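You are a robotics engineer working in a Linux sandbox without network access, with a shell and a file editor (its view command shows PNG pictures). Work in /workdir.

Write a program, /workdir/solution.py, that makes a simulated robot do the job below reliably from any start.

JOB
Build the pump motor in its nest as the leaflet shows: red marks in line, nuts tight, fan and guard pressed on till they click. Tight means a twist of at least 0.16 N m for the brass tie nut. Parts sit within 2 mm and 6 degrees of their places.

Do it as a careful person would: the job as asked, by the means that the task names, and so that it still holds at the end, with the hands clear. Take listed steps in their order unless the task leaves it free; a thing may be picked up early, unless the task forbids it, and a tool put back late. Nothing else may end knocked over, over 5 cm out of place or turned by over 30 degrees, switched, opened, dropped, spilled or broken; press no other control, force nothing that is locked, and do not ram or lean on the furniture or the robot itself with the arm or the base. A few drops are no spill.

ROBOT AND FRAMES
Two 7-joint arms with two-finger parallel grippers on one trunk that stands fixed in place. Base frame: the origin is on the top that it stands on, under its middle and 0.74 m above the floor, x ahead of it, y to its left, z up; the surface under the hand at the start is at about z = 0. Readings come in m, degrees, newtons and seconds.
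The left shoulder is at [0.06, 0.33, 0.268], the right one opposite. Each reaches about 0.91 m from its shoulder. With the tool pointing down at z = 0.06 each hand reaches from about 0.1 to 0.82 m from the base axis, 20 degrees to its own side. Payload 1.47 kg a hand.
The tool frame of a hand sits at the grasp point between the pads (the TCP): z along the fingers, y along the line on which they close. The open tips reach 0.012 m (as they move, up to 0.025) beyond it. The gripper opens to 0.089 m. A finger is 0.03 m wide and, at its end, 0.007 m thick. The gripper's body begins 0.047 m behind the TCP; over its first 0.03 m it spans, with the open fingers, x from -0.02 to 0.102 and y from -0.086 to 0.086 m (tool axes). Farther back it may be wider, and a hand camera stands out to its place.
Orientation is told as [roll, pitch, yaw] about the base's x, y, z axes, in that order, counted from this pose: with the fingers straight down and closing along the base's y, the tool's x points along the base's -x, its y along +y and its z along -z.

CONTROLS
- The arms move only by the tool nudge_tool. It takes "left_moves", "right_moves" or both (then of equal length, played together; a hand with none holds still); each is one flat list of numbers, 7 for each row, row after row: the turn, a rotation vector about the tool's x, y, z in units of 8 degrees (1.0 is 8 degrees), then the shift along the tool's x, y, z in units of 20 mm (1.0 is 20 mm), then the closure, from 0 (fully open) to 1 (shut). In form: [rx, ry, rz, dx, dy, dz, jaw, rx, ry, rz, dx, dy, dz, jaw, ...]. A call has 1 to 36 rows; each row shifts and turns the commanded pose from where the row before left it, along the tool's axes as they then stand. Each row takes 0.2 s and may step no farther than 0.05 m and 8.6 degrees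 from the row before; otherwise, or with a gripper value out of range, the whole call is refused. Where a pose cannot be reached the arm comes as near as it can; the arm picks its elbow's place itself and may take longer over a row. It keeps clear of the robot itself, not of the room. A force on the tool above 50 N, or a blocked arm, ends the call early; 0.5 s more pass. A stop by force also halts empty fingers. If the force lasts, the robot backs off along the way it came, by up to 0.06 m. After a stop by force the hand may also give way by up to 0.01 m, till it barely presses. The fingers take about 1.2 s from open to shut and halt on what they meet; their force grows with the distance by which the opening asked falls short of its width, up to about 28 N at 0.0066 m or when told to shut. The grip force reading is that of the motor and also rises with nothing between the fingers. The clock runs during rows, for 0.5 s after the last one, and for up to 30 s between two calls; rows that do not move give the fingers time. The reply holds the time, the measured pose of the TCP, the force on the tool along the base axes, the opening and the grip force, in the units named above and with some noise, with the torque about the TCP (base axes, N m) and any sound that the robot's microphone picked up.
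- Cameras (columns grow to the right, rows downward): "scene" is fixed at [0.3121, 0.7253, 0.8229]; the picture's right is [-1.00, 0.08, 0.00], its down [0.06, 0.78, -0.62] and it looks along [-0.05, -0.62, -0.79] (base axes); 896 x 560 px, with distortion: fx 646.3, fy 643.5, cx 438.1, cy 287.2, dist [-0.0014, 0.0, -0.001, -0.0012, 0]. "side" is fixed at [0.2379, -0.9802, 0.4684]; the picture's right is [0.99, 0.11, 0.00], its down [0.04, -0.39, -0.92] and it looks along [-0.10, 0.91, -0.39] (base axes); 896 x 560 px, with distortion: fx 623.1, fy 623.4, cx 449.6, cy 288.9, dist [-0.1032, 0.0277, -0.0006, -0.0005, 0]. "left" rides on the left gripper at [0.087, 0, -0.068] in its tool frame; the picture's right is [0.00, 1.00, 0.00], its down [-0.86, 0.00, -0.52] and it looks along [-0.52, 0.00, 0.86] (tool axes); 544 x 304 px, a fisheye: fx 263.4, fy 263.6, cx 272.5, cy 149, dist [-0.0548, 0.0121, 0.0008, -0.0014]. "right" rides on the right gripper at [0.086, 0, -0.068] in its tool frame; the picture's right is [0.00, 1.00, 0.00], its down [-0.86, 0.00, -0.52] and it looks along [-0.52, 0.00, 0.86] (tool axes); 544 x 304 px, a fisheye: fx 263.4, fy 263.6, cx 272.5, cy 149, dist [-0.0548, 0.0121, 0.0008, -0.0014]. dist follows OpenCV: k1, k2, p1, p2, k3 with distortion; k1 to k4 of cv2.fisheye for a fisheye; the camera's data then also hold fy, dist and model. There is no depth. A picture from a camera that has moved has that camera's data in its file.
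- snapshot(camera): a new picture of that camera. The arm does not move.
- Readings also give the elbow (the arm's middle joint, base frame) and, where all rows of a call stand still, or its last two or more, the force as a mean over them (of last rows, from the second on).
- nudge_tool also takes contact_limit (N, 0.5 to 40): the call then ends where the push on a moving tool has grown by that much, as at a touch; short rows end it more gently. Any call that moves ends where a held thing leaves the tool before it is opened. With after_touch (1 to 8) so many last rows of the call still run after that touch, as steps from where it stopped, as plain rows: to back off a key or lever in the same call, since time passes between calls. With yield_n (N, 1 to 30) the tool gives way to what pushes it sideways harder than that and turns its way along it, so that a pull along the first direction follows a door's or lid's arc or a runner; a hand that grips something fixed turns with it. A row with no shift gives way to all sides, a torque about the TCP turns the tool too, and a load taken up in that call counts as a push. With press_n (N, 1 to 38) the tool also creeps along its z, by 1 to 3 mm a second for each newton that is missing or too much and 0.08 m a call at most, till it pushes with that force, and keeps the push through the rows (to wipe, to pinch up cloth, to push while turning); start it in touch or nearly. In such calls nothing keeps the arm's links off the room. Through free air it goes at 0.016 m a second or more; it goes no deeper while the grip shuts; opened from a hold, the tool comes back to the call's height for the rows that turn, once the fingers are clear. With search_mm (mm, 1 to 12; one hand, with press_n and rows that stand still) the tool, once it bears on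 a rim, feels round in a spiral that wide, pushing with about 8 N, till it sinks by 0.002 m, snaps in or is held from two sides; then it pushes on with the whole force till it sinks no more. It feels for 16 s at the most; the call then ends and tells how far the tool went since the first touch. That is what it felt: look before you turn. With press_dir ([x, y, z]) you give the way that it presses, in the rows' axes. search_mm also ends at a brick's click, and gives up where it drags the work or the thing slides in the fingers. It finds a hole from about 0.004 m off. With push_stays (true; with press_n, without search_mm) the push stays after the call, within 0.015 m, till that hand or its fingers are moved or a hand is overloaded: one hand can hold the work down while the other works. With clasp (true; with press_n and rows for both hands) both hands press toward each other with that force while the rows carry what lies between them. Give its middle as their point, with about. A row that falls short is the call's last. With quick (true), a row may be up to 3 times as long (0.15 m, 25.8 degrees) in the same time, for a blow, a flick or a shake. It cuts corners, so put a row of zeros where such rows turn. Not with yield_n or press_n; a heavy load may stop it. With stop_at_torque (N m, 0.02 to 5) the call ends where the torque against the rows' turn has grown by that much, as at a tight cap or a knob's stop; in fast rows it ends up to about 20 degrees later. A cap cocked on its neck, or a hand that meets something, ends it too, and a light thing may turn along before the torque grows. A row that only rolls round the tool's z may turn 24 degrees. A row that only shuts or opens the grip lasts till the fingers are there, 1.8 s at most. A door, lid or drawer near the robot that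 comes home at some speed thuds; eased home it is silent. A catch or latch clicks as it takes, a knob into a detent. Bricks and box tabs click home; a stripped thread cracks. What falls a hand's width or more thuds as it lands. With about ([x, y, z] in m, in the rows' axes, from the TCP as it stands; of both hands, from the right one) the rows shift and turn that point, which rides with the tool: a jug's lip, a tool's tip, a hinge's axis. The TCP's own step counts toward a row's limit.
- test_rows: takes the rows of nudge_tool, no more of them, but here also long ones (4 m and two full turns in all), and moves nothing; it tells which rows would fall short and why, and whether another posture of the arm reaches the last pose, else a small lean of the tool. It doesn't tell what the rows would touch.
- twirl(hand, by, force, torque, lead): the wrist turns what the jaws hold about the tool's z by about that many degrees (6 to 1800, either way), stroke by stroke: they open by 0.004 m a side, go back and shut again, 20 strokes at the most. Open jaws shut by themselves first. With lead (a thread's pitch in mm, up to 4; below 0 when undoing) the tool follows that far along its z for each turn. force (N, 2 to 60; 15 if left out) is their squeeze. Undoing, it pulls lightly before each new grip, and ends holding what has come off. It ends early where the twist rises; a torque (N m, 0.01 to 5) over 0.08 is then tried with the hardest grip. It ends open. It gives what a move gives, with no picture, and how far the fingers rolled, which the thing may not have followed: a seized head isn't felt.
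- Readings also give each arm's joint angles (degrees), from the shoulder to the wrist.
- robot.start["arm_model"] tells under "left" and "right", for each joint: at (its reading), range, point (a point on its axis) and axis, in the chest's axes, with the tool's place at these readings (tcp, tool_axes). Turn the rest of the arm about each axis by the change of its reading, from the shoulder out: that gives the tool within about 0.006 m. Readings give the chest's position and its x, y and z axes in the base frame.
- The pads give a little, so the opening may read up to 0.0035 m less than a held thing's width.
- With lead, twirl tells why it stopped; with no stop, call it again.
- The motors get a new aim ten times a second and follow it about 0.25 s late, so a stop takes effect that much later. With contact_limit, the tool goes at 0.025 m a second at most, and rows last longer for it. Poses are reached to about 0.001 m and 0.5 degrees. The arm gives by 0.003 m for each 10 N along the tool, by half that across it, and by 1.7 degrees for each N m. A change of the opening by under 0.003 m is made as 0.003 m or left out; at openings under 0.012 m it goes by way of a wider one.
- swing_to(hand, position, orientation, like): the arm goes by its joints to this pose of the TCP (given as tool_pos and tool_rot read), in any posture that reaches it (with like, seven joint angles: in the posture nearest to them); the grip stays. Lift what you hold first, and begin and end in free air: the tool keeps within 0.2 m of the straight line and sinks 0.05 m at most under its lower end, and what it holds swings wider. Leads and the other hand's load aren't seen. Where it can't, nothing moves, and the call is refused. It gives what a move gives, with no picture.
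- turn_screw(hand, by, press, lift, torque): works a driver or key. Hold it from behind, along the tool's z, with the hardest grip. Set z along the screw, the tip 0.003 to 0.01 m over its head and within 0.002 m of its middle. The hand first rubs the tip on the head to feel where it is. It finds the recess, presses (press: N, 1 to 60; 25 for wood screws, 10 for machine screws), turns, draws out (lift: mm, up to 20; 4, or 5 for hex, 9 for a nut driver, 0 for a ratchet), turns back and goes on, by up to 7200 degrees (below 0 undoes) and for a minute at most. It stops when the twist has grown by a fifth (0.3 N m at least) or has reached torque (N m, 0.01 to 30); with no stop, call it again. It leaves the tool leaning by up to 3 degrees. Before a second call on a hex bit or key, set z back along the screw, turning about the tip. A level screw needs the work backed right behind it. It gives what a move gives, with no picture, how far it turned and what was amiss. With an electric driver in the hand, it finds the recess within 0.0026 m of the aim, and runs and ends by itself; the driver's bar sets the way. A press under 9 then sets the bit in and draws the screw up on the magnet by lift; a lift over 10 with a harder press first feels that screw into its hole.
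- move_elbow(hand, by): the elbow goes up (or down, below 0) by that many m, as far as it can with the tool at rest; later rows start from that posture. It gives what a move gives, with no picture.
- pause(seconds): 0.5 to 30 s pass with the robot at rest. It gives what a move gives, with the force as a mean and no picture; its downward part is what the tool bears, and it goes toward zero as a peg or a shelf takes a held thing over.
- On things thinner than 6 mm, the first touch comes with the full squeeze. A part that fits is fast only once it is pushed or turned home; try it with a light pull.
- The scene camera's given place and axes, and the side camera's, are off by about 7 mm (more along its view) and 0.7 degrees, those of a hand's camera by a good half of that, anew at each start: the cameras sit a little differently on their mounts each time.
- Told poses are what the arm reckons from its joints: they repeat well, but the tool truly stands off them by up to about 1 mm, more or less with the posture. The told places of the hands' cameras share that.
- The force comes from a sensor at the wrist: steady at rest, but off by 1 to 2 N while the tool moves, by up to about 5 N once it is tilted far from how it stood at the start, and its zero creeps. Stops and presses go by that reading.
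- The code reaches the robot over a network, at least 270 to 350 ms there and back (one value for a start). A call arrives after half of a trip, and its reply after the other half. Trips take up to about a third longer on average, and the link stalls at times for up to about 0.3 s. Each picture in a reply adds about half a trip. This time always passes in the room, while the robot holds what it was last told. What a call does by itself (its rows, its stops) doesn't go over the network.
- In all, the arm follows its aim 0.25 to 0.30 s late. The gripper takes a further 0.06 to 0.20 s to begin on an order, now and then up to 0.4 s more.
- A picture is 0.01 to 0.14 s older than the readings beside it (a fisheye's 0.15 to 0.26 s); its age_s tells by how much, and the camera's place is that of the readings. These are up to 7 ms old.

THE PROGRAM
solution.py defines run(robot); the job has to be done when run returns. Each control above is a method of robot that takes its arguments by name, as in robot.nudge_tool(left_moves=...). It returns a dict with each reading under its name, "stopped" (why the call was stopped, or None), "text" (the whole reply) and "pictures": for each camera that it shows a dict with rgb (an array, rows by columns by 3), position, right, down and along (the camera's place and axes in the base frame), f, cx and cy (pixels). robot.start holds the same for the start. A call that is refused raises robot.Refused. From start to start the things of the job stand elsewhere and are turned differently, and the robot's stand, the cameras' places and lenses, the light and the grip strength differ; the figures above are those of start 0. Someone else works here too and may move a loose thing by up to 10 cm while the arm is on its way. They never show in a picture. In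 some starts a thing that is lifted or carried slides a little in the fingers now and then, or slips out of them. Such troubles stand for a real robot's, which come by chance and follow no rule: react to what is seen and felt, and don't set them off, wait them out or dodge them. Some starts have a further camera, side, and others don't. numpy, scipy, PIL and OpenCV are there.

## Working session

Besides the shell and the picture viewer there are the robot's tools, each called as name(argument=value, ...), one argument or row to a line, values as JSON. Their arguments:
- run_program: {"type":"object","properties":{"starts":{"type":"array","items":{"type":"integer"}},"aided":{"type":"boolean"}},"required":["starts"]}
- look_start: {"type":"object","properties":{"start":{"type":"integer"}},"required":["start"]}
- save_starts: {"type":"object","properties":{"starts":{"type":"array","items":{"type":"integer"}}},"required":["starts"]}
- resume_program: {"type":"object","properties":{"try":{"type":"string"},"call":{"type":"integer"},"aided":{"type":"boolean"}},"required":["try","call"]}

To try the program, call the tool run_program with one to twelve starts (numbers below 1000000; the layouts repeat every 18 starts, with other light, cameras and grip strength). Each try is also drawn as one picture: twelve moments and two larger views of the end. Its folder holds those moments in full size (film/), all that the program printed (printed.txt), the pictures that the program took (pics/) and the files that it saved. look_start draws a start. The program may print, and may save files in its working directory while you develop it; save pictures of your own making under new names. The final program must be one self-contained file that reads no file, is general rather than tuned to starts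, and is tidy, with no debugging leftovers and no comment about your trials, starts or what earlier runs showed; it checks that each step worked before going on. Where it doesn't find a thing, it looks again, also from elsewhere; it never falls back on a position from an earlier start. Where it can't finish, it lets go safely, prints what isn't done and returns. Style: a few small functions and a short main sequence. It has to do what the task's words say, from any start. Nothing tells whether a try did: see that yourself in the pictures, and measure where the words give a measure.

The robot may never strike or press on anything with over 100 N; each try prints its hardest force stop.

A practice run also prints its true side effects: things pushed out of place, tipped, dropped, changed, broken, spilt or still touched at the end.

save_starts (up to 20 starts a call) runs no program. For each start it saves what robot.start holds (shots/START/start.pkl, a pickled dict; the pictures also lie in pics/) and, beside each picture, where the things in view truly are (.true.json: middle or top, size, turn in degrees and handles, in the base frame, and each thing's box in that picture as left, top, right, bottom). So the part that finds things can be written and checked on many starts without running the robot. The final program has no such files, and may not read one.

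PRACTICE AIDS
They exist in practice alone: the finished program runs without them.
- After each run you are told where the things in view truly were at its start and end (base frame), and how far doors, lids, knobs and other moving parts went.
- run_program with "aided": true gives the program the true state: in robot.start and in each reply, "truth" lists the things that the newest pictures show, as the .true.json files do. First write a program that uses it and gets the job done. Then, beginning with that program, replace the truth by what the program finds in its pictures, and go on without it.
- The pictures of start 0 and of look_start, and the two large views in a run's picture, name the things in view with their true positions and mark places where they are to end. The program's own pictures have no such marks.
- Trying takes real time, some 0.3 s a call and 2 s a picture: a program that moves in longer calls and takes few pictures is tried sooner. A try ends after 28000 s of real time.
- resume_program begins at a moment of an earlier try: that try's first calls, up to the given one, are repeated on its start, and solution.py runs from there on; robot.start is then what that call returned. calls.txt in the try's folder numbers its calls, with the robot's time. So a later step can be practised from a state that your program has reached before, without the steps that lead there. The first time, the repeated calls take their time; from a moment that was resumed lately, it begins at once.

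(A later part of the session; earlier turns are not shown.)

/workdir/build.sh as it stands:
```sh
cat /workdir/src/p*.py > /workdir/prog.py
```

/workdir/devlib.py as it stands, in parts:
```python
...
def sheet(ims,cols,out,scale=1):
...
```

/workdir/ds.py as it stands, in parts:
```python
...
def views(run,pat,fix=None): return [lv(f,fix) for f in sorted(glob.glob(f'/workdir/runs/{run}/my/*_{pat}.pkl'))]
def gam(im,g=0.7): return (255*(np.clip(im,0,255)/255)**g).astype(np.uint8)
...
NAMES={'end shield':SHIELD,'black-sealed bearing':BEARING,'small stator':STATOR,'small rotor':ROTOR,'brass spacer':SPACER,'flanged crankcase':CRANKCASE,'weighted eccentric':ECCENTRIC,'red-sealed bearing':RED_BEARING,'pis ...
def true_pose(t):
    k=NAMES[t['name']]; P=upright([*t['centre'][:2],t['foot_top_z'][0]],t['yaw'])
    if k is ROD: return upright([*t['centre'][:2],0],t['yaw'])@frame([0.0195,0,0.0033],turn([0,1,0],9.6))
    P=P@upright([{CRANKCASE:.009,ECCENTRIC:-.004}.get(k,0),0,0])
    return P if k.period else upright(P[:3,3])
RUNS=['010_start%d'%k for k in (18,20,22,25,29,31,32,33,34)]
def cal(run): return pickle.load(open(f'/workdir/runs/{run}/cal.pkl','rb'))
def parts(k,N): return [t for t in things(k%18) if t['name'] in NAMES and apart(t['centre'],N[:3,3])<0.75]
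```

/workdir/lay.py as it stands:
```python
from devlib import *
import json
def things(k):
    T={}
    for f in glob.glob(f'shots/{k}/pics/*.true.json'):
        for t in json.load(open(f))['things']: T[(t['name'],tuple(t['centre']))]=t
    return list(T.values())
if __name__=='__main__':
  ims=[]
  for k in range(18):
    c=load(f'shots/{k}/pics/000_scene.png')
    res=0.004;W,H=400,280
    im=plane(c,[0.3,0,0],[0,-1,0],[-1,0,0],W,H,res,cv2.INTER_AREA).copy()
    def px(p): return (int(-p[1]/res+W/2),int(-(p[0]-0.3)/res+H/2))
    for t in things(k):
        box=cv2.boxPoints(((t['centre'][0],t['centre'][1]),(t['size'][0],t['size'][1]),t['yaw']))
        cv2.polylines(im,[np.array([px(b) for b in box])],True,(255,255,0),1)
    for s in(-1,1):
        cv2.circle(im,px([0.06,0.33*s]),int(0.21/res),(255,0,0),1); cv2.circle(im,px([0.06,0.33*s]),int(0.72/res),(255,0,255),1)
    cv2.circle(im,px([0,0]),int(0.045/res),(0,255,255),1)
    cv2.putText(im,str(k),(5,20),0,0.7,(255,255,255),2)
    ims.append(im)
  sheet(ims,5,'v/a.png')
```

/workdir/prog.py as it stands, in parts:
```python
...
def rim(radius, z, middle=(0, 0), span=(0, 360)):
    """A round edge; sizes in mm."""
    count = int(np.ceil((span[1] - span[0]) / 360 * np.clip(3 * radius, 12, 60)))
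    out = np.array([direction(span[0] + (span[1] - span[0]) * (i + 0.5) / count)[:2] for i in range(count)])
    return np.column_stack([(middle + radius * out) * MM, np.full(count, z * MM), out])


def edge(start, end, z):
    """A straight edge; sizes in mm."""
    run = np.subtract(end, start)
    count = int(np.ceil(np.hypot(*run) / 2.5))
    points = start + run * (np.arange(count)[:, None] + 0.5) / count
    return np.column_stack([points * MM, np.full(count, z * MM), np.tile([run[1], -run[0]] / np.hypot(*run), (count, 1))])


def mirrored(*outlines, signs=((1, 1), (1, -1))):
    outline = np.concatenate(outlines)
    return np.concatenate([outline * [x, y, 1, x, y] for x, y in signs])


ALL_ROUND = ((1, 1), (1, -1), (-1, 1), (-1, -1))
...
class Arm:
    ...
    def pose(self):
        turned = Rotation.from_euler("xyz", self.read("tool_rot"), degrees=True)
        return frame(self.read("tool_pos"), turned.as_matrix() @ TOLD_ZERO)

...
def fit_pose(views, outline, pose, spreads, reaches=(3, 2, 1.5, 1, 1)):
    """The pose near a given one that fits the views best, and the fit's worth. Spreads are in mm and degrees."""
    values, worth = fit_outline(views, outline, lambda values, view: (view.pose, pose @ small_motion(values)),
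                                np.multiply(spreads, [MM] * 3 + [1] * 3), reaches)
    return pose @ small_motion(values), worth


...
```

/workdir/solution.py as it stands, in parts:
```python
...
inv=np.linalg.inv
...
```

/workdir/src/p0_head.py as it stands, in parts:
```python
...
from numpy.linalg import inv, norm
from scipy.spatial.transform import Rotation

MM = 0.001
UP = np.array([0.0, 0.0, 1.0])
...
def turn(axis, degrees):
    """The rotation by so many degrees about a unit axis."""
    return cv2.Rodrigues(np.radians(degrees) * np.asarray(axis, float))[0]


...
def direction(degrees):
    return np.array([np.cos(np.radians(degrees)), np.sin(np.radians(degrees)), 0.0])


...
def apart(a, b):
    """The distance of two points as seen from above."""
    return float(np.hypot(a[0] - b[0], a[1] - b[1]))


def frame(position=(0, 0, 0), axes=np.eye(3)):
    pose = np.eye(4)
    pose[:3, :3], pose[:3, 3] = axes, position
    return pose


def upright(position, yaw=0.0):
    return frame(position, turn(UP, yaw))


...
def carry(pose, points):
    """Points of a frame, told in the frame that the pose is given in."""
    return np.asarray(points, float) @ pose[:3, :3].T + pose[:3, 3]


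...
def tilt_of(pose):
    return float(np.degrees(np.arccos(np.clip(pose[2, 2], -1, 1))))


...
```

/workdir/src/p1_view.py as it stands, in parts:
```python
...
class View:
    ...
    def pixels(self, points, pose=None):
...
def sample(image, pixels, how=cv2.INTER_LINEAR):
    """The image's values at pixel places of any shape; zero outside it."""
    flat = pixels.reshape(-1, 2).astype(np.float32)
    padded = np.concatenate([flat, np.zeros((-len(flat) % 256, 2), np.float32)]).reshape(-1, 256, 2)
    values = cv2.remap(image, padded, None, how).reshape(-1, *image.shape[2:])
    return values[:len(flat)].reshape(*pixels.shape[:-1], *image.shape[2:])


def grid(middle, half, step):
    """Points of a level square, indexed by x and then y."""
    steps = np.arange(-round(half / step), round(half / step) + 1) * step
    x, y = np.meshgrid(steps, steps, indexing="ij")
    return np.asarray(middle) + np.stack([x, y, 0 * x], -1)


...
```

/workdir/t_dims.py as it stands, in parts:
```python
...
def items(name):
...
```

View /workdir/v/a.png

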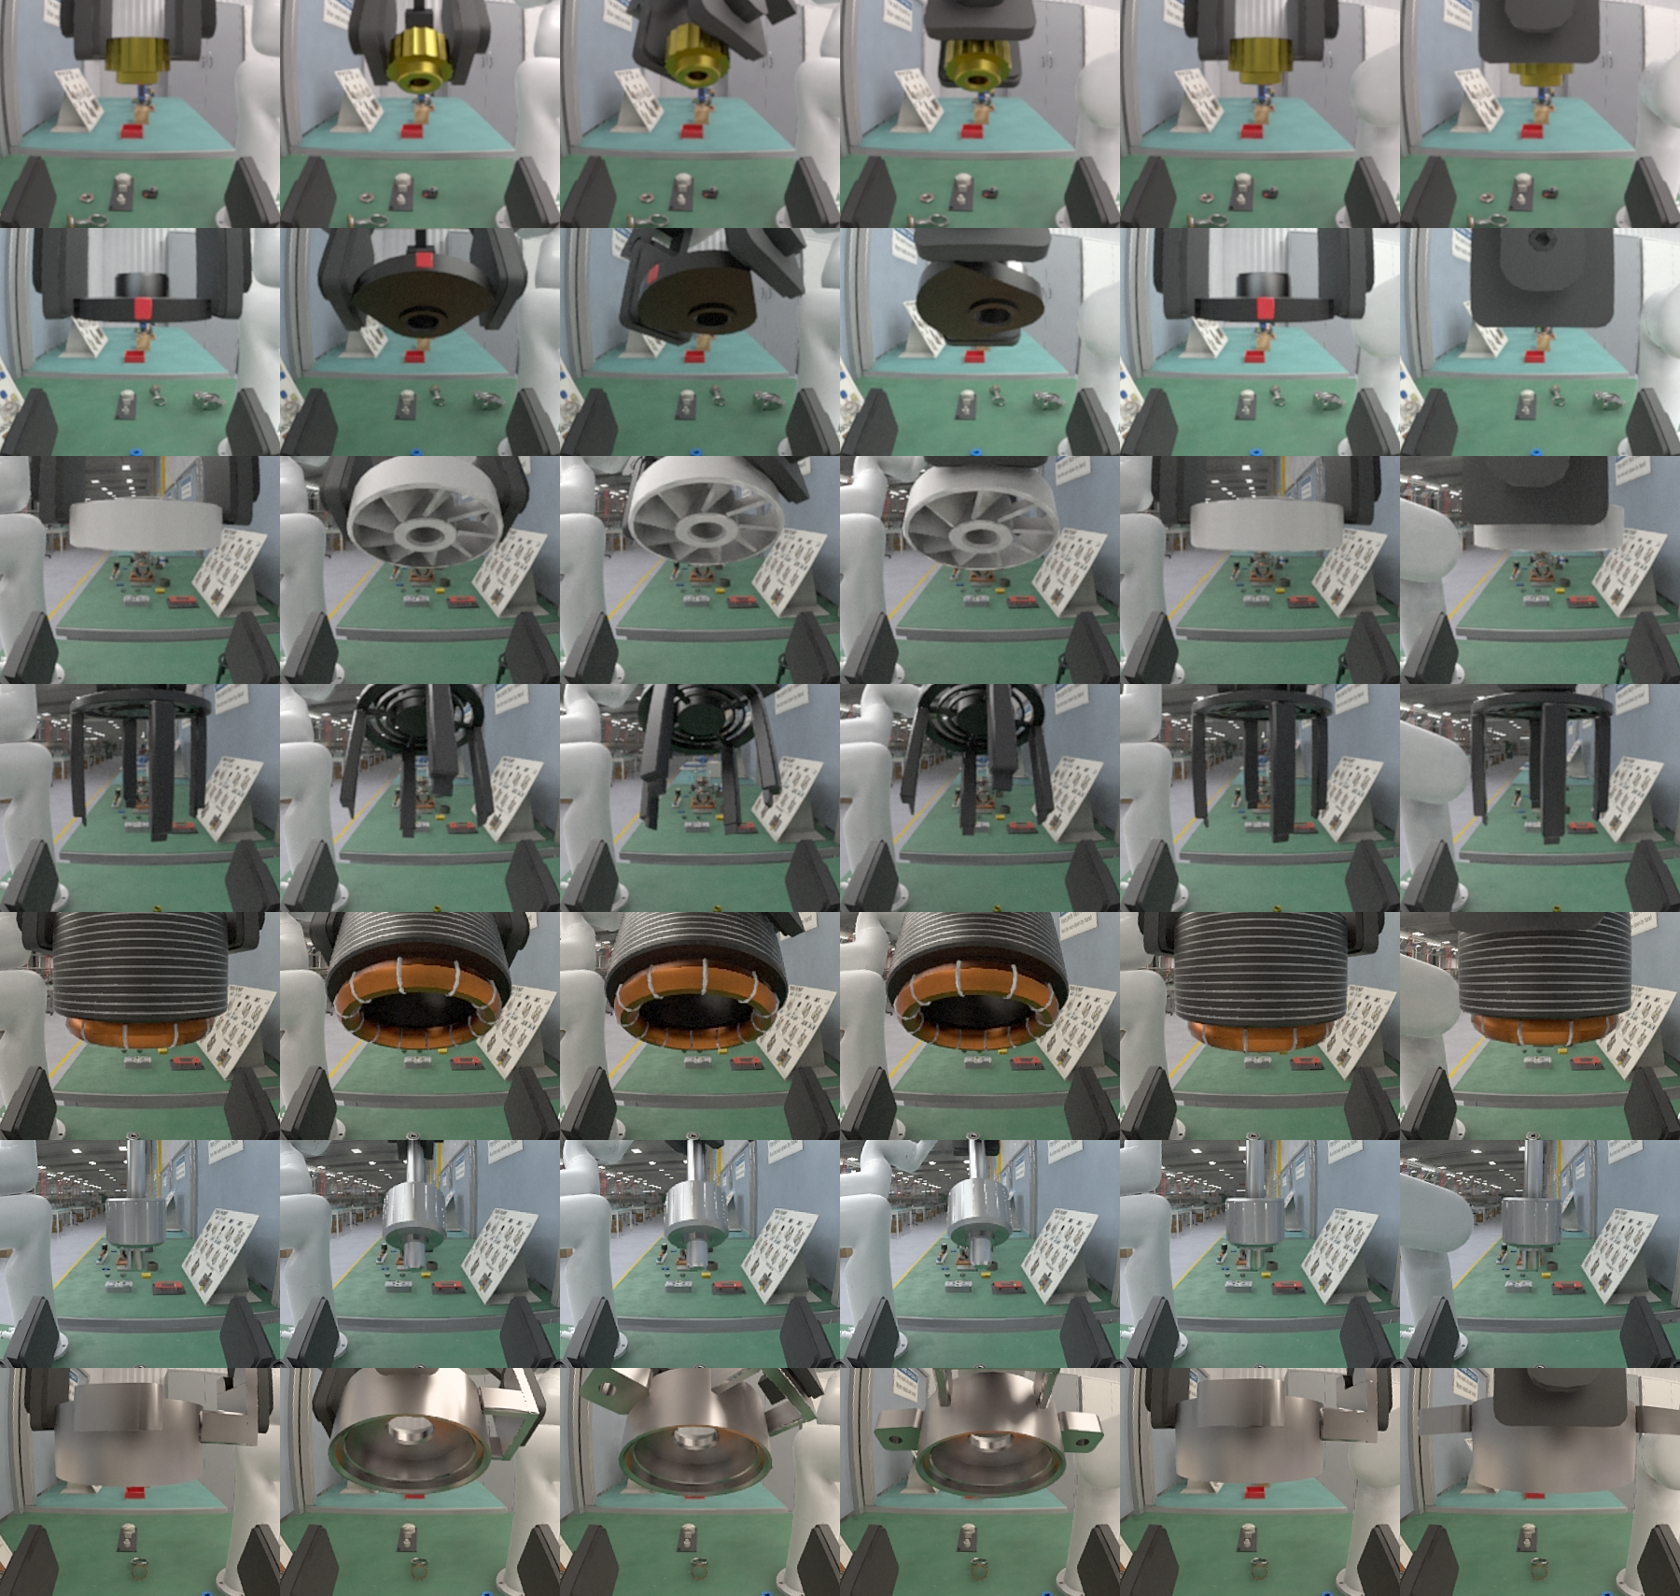

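```bash
cd /workdir; cp -r src src_old; cat > src/p3_parts.py <<'E'

# ---------------------------------------------------------------- the parts and their places

METAL, BLACK, WHITE, BRASS, COPPER, RED, BLUE, HOLE, AROUND = range(9)
ANY_WAY = tuple(range(0, 360, 15))
ACROSS_STUDS = (90, 270)


def tube(colour, radii, heights, at=(0, 0)):
    return *at, *radii, *heights, colour


@dataclass(eq=False)
class Kind:
    """A kind of part, in mm, in a frame at its foot: x toward the red marks, y along the studs."""
    name: str
    tubes: list             # upright tubes that fill it out: x, y, inner and outer radius, bottom, top, colour
    outline: np.ndarray     # its sharp edges as seen from above
    width: float            # between the pads
    tips: float             # the height of the fingertips on it
    band: tuple             # the heights between which the pads can hold it
    middle: float = 0       # x of the point between the pads
    headings: tuple = ANY_WAY
    period: int = 0         # the turn after which it looks the same; 0 if it is round
    reversible: bool = False
    rest: np.ndarray = field(default_factory=frame)     # how it lies on the bench

    @property
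    def height(self):
        return max(each[5] for each in self.tubes) * MM

    @property
    def radius(self):
        return max(np.hypot(x, y) + outer for x, y, _, outer, *_ in self.tubes) * MM

    @functools.cached_property
    def skin(self):
        """Points on the outside of its tubes, at most about 8 mm apart."""
        return MM * np.array([np.array([x, y, z]) + outer * direction(degrees)
                              for x, y, _, outer, bottom, top, _ in self.tubes
                              for z in np.linspace(bottom, top, 2 + int((top - bottom) / 12))
                              for degrees in np.arange(0, 360, 90 if outer < 6 else 30 if outer < 18 else 15)])


def rims(z, *radii):
    return np.concatenate([rim(radius, z) for radius in radii])


def ring(name, radii, colours, height, tips, band=None):
    tubes = [tube(colour, pair, (0, height)) for colour, pair in zip(colours, itertools.pairwise(radii))]
    return Kind(name, tubes, rims(height, *radii), 2 * radii[-1], tips, band or (0, height), reversible=True)


SHIELD = Kind(
    "end shield",
    [tube(METAL, (0, 31), (0, 22))] + [tube(METAL, (0, radius), (0, top), (0, side * y)) for side in (1, -1)
                                       for radius, top, y in ((11, 10, 33), (11.5, 10, 42), (3, 77, 44))],
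    np.concatenate([rims(22, 31, 28.8), rim(24.9, 18), rims(16, 16, 14), rim(6.8, 6),
                    mirrored(edge((11, 34), (11, 50), 10), edge((8, 53), (3, 53), 10), signs=ALL_ROUND)]),
    width=62, tips=11, band=(4, 22), headings=ACROSS_STUDS, period=180)
BEARING = ring("black-sealed bearing", (5, 7.6, 10.4, 12.7), (METAL, BLACK, METAL), 8, tips=4.3)
STATOR = Kind(
    "stator", [tube(BLACK, (17, 28), (8, 38.2)), tube(COPPER, (19, 24.5), (0, 46))], rim(27.9, 38.2),
    width=56, tips=20, band=(8, 38), reversible=True)
ROTOR = Kind(
    "rotor", [tube(METAL, (0, 15.2), (13, 39)), tube(METAL, (0, 5), (0, 105))], rim(15.15, 39),
    width=10, tips=83, band=(70, 105))
SPACER = ring("brass spacer", (5.2, 7.85), (BRASS,), 15, tips=8)
CRANKCASE = Kind(
    "crankcase",
    [tube(METAL, (9, 31), (0, 28))] + [tube(METAL, radii, heights, (x, side * y)) for side in (1, -1) for radii, heights, x, y in (
        ((0, 10), (16, 28), 0, 32), ((3.1, 10.5), (16, 28), 0, 43.5), ((0, 2), (17, 28), -33, 14), ((0, 2), (17, 28), -40, 14),
        ((0, 3), (17, 45), -46.4, 16.5), ((0, 3), (17, 45), -46.4, 11), ((0, 3), (17, 25), -46.4, 3.5))],
    np.concatenate([rims(28, 28.7, 16, 14), rim(9, 21), mirrored(
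        rim(31.1, 28, span=(0, 65)), rim(31.1, 28, span=(112, 140)), rim(3.1, 28, middle=(0, 44)),
        edge((10, 33), (10, 50), 28), edge((7, 53), (-7, 53), 28), edge((-10, 50), (-10, 33), 28),
        edge((-49, 18), (-49, 9), 45), edge((-43.8, 9), (-43.8, 18), 45), edge((-44, 19.2), (-49, 19.2), 45))]),
    width=80, tips=17, band=(14, 28), middle=-9, headings=ACROSS_STUDS, period=360)
NUT = Kind(
    "brass tie nut", [tube(BRASS, (2.8, 10.3), (3, 14)), tube(BRASS, (2.8, 7), (0, 3))], rims(14, 10.3, 2.8),
    width=20.6, tips=4, band=(3, 14))
ECCENTRIC = Kind(
    "eccentric",
    [tube(BLACK, (0, radius), (1, 8), (x, side * y)) for side in (1, -1)
     for radius, x, y in ((9, 9, 12), (9, 14, 5), (7, 1, 10))]
    + [tube(BLACK, (4.8, 13), (1, 8), (-1, 0)), tube(METAL, (6, 10), (8, 16), (-3, 0)), tube(METAL, (4.8, 7), (0, 16))]
    + [tube(RED, (0, 2.3), (1, 8.5), (x, 0)) for x in (18.5, 22)],
    np.concatenate([rim(10, 16, middle=(-3, 0)), rim(4.8, 16),
                    mirrored(rim(24, 8, span=(0, 62)), edge((8.8, 21.4), (-6, 13), 8))]),
    width=20, tips=9.5, band=(9, 16), middle=-3, period=360)
RED_BEARING = ring("red-sealed bearing", (9.9, 12, 14, 15.75), (METAL, RED, METAL), 8, tips=2.5)
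ROD = Kind(
    "piston rod",
    [tube(METAL, (16.7, 19.3), (0, 8))] + [tube(METAL, (0, 4.6), (1, 7), (x, 0)) for x in (-23, -30, -37, -44, -51)]
    + [tube(METAL, (0, 3), (4 - half, 4 + half), (-57, y)) for y, half in ((-14, 9), (-7, 15), (0, 17), (7, 15), (14, 9))],
    np.concatenate([rim(19.2, 8, span=(-155, 155)), rim(16.7, 8), mirrored(
        edge((-22, 4.6), (-50, 4.6), 7), edge((-54.2, 0), (-54.2, 5), 20.7), edge((-59.6, 5), (-59.6, 0), 20.7))]),
    width=39, tips=2.2, band=(0, 8), headings=(0, 180), period=360, reversible=True,
    rest=frame(3.3 * MM * UP, turn([0, 1, 0], 9.6)))
COLLAR = ring("blue collar", (5, 10.9), (BLUE,), 10, tips=2.5)
FAN = Kind(
    "fan", [tube(WHITE, radii, (0, 14)) for radii in ((4.75, 10), (22.4, 24.4))] + [tube(METAL, (10, 22.4), (2, 12))],
    rims(14, 24.4, 22.4, 10, 4.75), width=48.8, tips=4, band=(0, 14), reversible=True)
GUARD = Kind(
    "guard",
    [tube(BLACK, (25.2, 31.9), (51, 54.4)), tube(BLACK, (0, 11.9), (51, 66))]
    + [tube(BLACK, radii, (51, 52.8)) for radii in ((15.3, 17.3), (20.4, 22.3))]
    + [tube(BLACK, (0, 3), (0, 52), 30 * direction(degrees)[:2]) for degrees in range(45, 360, 90)],
    np.concatenate([rims(54.4, 31.9, 25.2), rim(11.9, 66),
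                    mirrored(edge((10.5, 8.4), (18.5, 16.4), 53), edge((16.4, 18.5), (8.4, 10.5), 53), signs=ALL_ROUND)]),
    width=24, tips=56, band=(55.5, 66), period=90)


@dataclass(eq=False, frozen=True)
class Thing:
    """A part and where it is."""
    kind: Kind
    pose: np.ndarray

    @property
    def position(self):
        return self.pose[:3, 3]

    @property
    def centre(self):
        return carry(self.pose, self.kind.height / 2 * UP)

    @functools.cached_property
    def balls(self):
        return np.column_stack([carry(self.pose, self.kind.skin), np.full(len(self.kind.skin), 2 * MM)])

    @functools.cached_property
    def cylinders(self):
        """Upright cylinders round it: x, y, radius, bottom, top."""
        tilt, rows = np.radians(tilt_of(self.pose)), []
        for x, y, _, outer, bottom, top, _ in self.kind.tubes:
            count = 1 + int((top - bottom) * np.sin(tilt) / 8)
            length = (top - bottom) / count
            half = length / 2 * abs(np.cos(tilt)) + outer * np.sin(tilt)
            for z in bottom + length * (np.arange(count) + 0.5):
                at = carry(self.pose, np.array([x, y, z]) * MM) / MM
                rows.append((*at[:2], np.hypot(outer, length / 2 * np.sin(tilt)), at[2] - half, at[2] + half))
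        return np.array(rows) * MM


@dataclass(eq=False)
class Step:
    """A step of the leaflet. Places are in mm, in the frame of the motor on the bench."""
    kind: Kind
    place: tuple            # of the part's foot when it is home
    entry: float            # the height of its foot where it first meets the motor
    drop: float = 0         # how far short of home the fingers let it go
    headings: tuple = ANY_WAY

    @property
    def seat(self):
        return upright(np.array(self.place) * MM)


STEPS = [
    Step(SHIELD, (0, 0, 10), 18, headings=ACROSS_STUDS),
    Step(BEARING, (0, 0, 21), 26, drop=1, headings=ACROSS_STUDS),
    Step(STATOR, (0, 0, 18), 32, headings=ACROSS_STUDS),
    Step(ROTOR, (0, 0, 17), 54),
    Step(SPACER, (0, 0, 56), 122, drop=2),
    Step(CRANKCASE, (0, 0, 51), 72),
    Step(NUT, (0, 44, 79), 87),
    Step(NUT, (0, -44, 79), 87),
    Step(BEARING, (0, 0, 72), 122, drop=3),
    Step(ECCENTRIC, (0, 0, 80), 122),
    Step(RED_BEARING, (-3, 0, 88), 96),
    Step(ROD, (-3, 0, 88), 97),
    Step(COLLAR, (0, 0, 96), 122),
    Step(FAN, (0, 0, 106), 122),
    Step(GUARD, (0, 0, 74), 82),
]
E
cat > src/p3z_rec.py <<'E'

# ---------------------------------------------------------------- recognising parts

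def aspect(kind, pose, eye):
    """How a part looks from a place: points in its own frame, and the colour to be expected at each."""
    centre, size = kind.height / 2 * UP, np.hypot(kind.radius, kind.height / 2) + 4 * MM
    eye, up = carry(inv(pose), eye), pose[2, :3]
    toward = (eye - centre) / norm(eye - centre)
    step = np.clip(size / 30, 0.6 * MM, 1.4 * MM)
    axes = Rotation.align_vectors(toward, UP)[0].as_matrix()
    rays = centre + grid([0, 0, 0], size, step) @ axes.T - eye
    rays /= norm(rays, axis=-1, keepdims=True)
    depth, colour = np.full(rays.shape[:2], np.inf), np.full(rays.shape[:2], HOLE)
    for *sizes, paint in kind.tubes:
        reached, normals = meet_tube(eye, rays, *np.array(sizes) * MM)
        mirrored_down = (rays - 2 * normals * np.sum(rays * normals, -1, keepdims=True)) @ up < 0.1
        nearer = reached < depth
        depth[nearer] = reached[nearer]
        colour[nearer] = np.where(mirrored_down & (paint in (METAL, BRASS, COPPER)), -1, paint)[nearer]
    missed = np.isinf(depth)
    away, nearest = ndimage.distance_transform_edt(missed, return_indices=True)
    outside = ~ndimage.binary_fill_holes(~missed)
    colour[outside] = np.where(np.abs(away * step - 3 * MM) < 1.5 * MM, AROUND, -1)[outside]
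    points = eye + rays * depth[tuple(nearest)][..., None]
    chosen = [np.flatnonzero(colour == each) for each in np.unique(colour[colour >= 0])]
    chosen = np.concatenate([np.random.default_rng(0).permutation(each)[:80] for each in chosen if len(each) > 5])
    return points.reshape(-1, 3)[chosen], colour.ravel()[chosen]


def meet_tube(eye, rays, x, y, inner, outer, bottom, top):
    """How far rays go till they meet an upright tube (infinite if they miss it), and its normals there."""
    start, flat = eye[:2] - (x, y), rays[..., :2]
    a, b = np.sum(flat ** 2, -1) + 1e-12, flat @ start

    def crossings(radius):
        with np.errstate(invalid="ignore"):
            root = np.sqrt(b ** 2 - a * (start @ start - radius ** 2))
        return (-b - root) / a, (-b + root) / a

    (enter, leave), (bore, wall) = crossings(outer), crossings(inner)
    near, far = np.sort((np.array([bottom, top])[:, None, None] - eye[2]) / (rays[..., 2] + 1e-12), 0)
    reached = np.maximum(enter, near)
    reached = np.where((reached > bore) & (reached < wall), wall, reached)
    radial = start + flat * reached[..., None]
    normals = np.where((reached == near)[..., None], UP, np.dstack([radial / norm(radial, axis=-1, keepdims=True), 0 * a]))
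    return np.where(reached <= np.minimum(leave, far), reached, np.inf), normals
E
sed -i 's/^from scipy.spatial.transform import Rotation/from scipy import ndimage\nfrom scipy.spatial.transform import Rotation/' src/p0_head.py
sh build.sh; cat > /tmp/s4.py <<'E'
import sys,time; sys.path.insert(0,'/workdir')
from ds import *
def feats(v):
    im=np.log(cv2.GaussianBlur(v.rgb,(0,0),0.6)+6); f=np.dstack([im[...,0]-im[...,1],im[...,2]-im[...,1],im[...,1]])
    g=(v.usable>0)&(f[...,0]<-0.15)&(f[...,1]<-0.05)
    m=np.median(f[g],0); return f-m,m
D={}; ims=[]
for run in RUNS:
    c=cal(run); T=parts(int(run[9:]),c['left_nest']); V=views(run,'top_*',c)
    print(run,[feats(v)[1].round(2) for v in (V[0],V[-1])])
    for t in T:
        k=NAMES[t['name']]; P=true_pose(t)
        if t['tilt']>3 and k is not ROD: continue
        v=min(V,key=lambda v:apart(v.eye,P[:3,3])+(0 if t['name'].replace(' ','-') in v.tag else 1))
        P,w=fit_pose([v],k.outline,P,(3,3,0.4,0.05,0.05,3 if k.period else 0.01))
        if w<0.55: continue
        t0=time.time(); pts,col=aspect(k,P,v.eye); dt=time.time()-t0
        px=v.pixels(carry(P,pts)); f=sample(feats(v)[0],px)
        for cc in np.unique(col): D.setdefault((k.name,cc),[]).append(np.median(f[col==cc],0))
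        if run==RUNS[3]:
            im=cv2.resize(gam(v.rgb),None,fx=4,fy=4,interpolation=cv2.INTER_CUBIC)
            for p,cc in zip(px,col): cv2.circle(im,tuple((p*4+1.5).astype(int)),2,[(255,255,255),(0,0,0),(0,255,255),(255,128,0),(255,0,255),(255,0,0),(0,0,255),(128,128,255),(0,255,0)][cc],-1)
            m=(px.max(0)+px.min(0))*2; h=int(np.ptp(px,axis=0).max()*2.3); ims.append(cv2.resize(cv2.getRectSubPix(im,(2*h,2*h),tuple(m)),(300,300))); print(k.name,len(pts),round(dt,3))
for (n,cc),f in D.items():
    f=np.array(f); print(f'{n:22s}',['METAL','BLACK','WHITE','BRASS','COPPER','RED','BLUE','HOLE','AROUND'][cc].ljust(7),len(f),np.median(f,0).round(2),f.min(0).round(2),f.max(0).round(2))
sheet(ims,5,'v/a.png')
E
python /tmp/s4.py
```

```text
010_start18 [array([-0.24, -0.22,  4.54], dtype=float32), array([-0.43, -0.16,  4.61], dtype=float32)]
010_start20 [array([-0.33, -0.3 ,  4.64], dtype=float32), array([-0.36, -0.33,  4.51], dtype=float32)]
010_start22 [array([-0.32, -0.21,  4.63], dtype=float32), array([-0.34, -0.21,  4.53], dtype=float32)]
010_start25 [array([-0.45, -0.16,  4.4 ], dtype=float32), array([-0.39, -0.23,  4.45], dtype=float32)]
end shield 160 0.013
black-sealed bearing 320 0.003
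black-sealed bearing 320 0.004
stator 320 0.003
rotor 160 0.004
brass spacer 240 0.002
crankcase 240 0.023
red-sealed bearing 320 0.003
blue collar 240 0.002
brass tie nut 225 0.002
brass tie nut 225 0.003
fan 309 0.003
guard 240 0.008
010_start29 [array([-0.36, -0.17,  4.57], dtype=float32), array([-0.36, -0.17,  4.41], dtype=float32)]
010_start31 [array([-0.4 , -0.22,  4.73], dtype=float32), array([-0.36, -0.19,  4.55], dtype=float32)]
010_start32 [array([-0.31, -0.24,  4.6 ], dtype=float32), array([-0.33, -0.24,  4.35], dtype=float32)]
010_start33 [array([-0.45, -0.19,  4.47], dtype=float32), array([-0.36, -0.16,  4.51], dtype=float32)]
010_start34 [array([-0.32, -0.2 ,  4.4 ], dtype=float32), array([-0.33, -0.21,  4.47], dtype=float32)]
end shield             METAL   7 [ 0.4   0.19 -0.24] [ 0.37  0.19 -0.37] [ 0.44  0.21 -0.14]
end shield             AROUND  7 [ 0.02  0.01 -0.21] [-0.    0.   -0.28] [ 0.06  0.02 -0.07]
black-sealed bearing   METAL   16 [0.37 0.19 0.  ] [ 0.33  0.18 -0.14] [0.4  0.21 0.12]
black-sealed bearing   BLACK   16 [ 0.38  0.23 -0.6 ] [ 0.34  0.21 -0.73] [ 0.41  0.25 -0.46]
black-sealed bearing   HOLE    16 [ 0.16  0.07 -1.07] [ 0.05 -0.01 -1.47] [ 0.24  0.11 -0.88]
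black-sealed bearing   AROUND  16 [ 0.02  0.01 -0.21] [-0.03 -0.02 -0.34] [ 0.07  0.02 -0.07]
stator                 BLACK   8 [ 0.27 -0.01 -1.15] [ 0.17 -0.12 -1.42] [ 0.34  0.03 -1.  ]
stator                 COPPER  8 [ 0.83 -0.4  -0.6 ] [ 0.75 -0.54 -0.91] [ 0.97 -0.28 -0.4 ]
stator                 HOLE    8 [ 0.13  0.04 -1.58] [ 0.09  0.02 -1.88] [ 0.18  0.07 -1.42]
stator                 AROUND  8 [ 0.03  0.01 -0.12] [-0.    0.   -0.22] [ 0.07  0.03 -0.07]
rotor                  METAL   8 [ 0.38  0.2  -0.  ] [ 0.34  0.18 -0.14] [0.41 0.21 0.06]
rotor                  AROUND  8 [ 0.01  0.   -0.17] [-0.03 -0.02 -0.27] [ 0.06  0.02 -0.1 ]
brass spacer           BRASS   8 [ 0.47 -0.66 -0.09] [ 0.44 -0.68 -0.2 ] [ 0.49 -0.6   0.1 ]
brass spacer           HOLE    8 [ 0.27 -0.12 -1.79] [ 0.08 -0.23 -2.  ] [ 0.36 -0.01 -1.31]
brass spacer           AROUND  8 [ 0.02  0.   -0.13] [-0.03 -0.02 -0.32] [ 0.06  0.02 -0.02]
eccentric              METAL   5 [0.39 0.2  0.03] [ 0.37  0.19 -0.08] [0.41 0.21 0.05]
eccentric              BLACK   5 [ 0.39  0.17 -0.84] [ 0.36  0.16 -0.87] [ 0.43  0.2  -0.74]
eccentric              RED     5 [ 1.33  0.24 -0.64] [ 1.18  0.2  -0.71] [ 1.38  0.26 -0.59]
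eccentric              HOLE    5 [ 0.28  0.16 -2.17] [ 0.18  0.07 -2.32] [ 0.34  0.19 -1.95]
eccentric              AROUND  5 [ 0.03  0.01 -0.24] [ 0.02  0.   -0.3 ] [ 0.06  0.03 -0.19]
red-sealed bearing     METAL   6 [ 0.49  0.17 -0.06] [ 0.45  0.15 -0.22] [0.55 0.17 0.06]
red-sealed bearing     RED     6 [ 0.98  0.16 -0.37] [ 0.87  0.16 -0.4 ] [ 1.04  0.18 -0.17]
red-sealed bearing     HOLE    6 [ 0.09  0.04 -0.67] [ 0.05  0.03 -0.81] [ 0.13  0.06 -0.58]
red-sealed bearing     AROUND  6 [ 0.02  0.01 -0.23] [-0.01  0.   -0.31] [ 0.04  0.02 -0.19]
piston rod             METAL   5 [0.4  0.19 0.31] [ 0.39  0.16 -0.08] [0.45 0.2  0.81]
piston rod             HOLE    5 [ 0.13  0.05 -0.34] [ 0.1   0.03 -0.74] [ 0.25  0.14 -0.15]
piston rod             AROUND  5 [ 0.08  0.02 -0.28] [ 0.01 -0.   -0.45] [ 0.27  0.06 -0.14]
blue collar            BLUE    8 [-0.45  0.82 -0.08] [-0.64  0.8  -0.11] [-0.39  0.85  0.03]
blue collar            HOLE    8 [ 0.04  0.3  -1.21] [-0.08  0.2  -1.45] [ 0.2   0.51 -0.9 ]
blue collar            AROUND  8 [ 0.02  0.03 -0.2 ] [-0.02  0.02 -0.25] [ 0.08  0.05 -0.07]
brass tie nut          BRASS   16 [ 0.49 -0.86  0.08] [ 0.34 -0.92 -0.06] [ 0.53 -0.61  0.92]
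brass tie nut          HOLE    16 [ 0.52 -0.53 -1.77] [ 0.46 -1.09 -2.26] [ 0.62 -0.26 -0.68]
brass tie nut          AROUND  16 [ 0.03  0.   -0.15] [-0.01 -0.02 -0.36] [0.12 0.03 0.12]
fan                    METAL   8 [ 0.38  0.17 -0.05] [ 0.36  0.17 -0.15] [0.41 0.18 0.03]
fan                    WHITE   8 [0.38 0.18 0.48] [0.35 0.17 0.47] [0.39 0.19 0.55]
fan                    HOLE    8 [ 0.21  0.07 -1.51] [ 0.16 -0.01 -1.81] [ 0.33  0.11 -1.46]
fan                    AROUND  8 [ 0.04  0.01 -0.14] [ 0.01  0.01 -0.19] [ 0.06  0.03 -0.05]
guard                  BLACK   8 [ 0.33  0.19 -0.85] [ 0.27  0.16 -1.1 ] [ 0.4   0.2  -0.67]
guard                  HOLE    8 [ 0.04  0.03 -0.39] [-0.    0.01 -0.51] [ 0.11  0.05 -0.25]
guard                  AROUND  8 [-0.01 -0.   -0.09] [-0.04 -0.01 -0.18] [0.07 0.02 0.  ]
crankcase              METAL   7 [ 0.39  0.19 -0.11] [ 0.37  0.18 -0.25] [0.44 0.21 0.22]
crankcase              HOLE    7 [ 0.18  0.09 -1.51] [ 0.09  0.03 -1.85] [ 0.24  0.11 -1.01]
crankcase              AROUND  7 [ 0.04  0.01 -0.2 ] [-0.01 -0.   -0.31] [ 0.11  0.04 -0.1 ]
```

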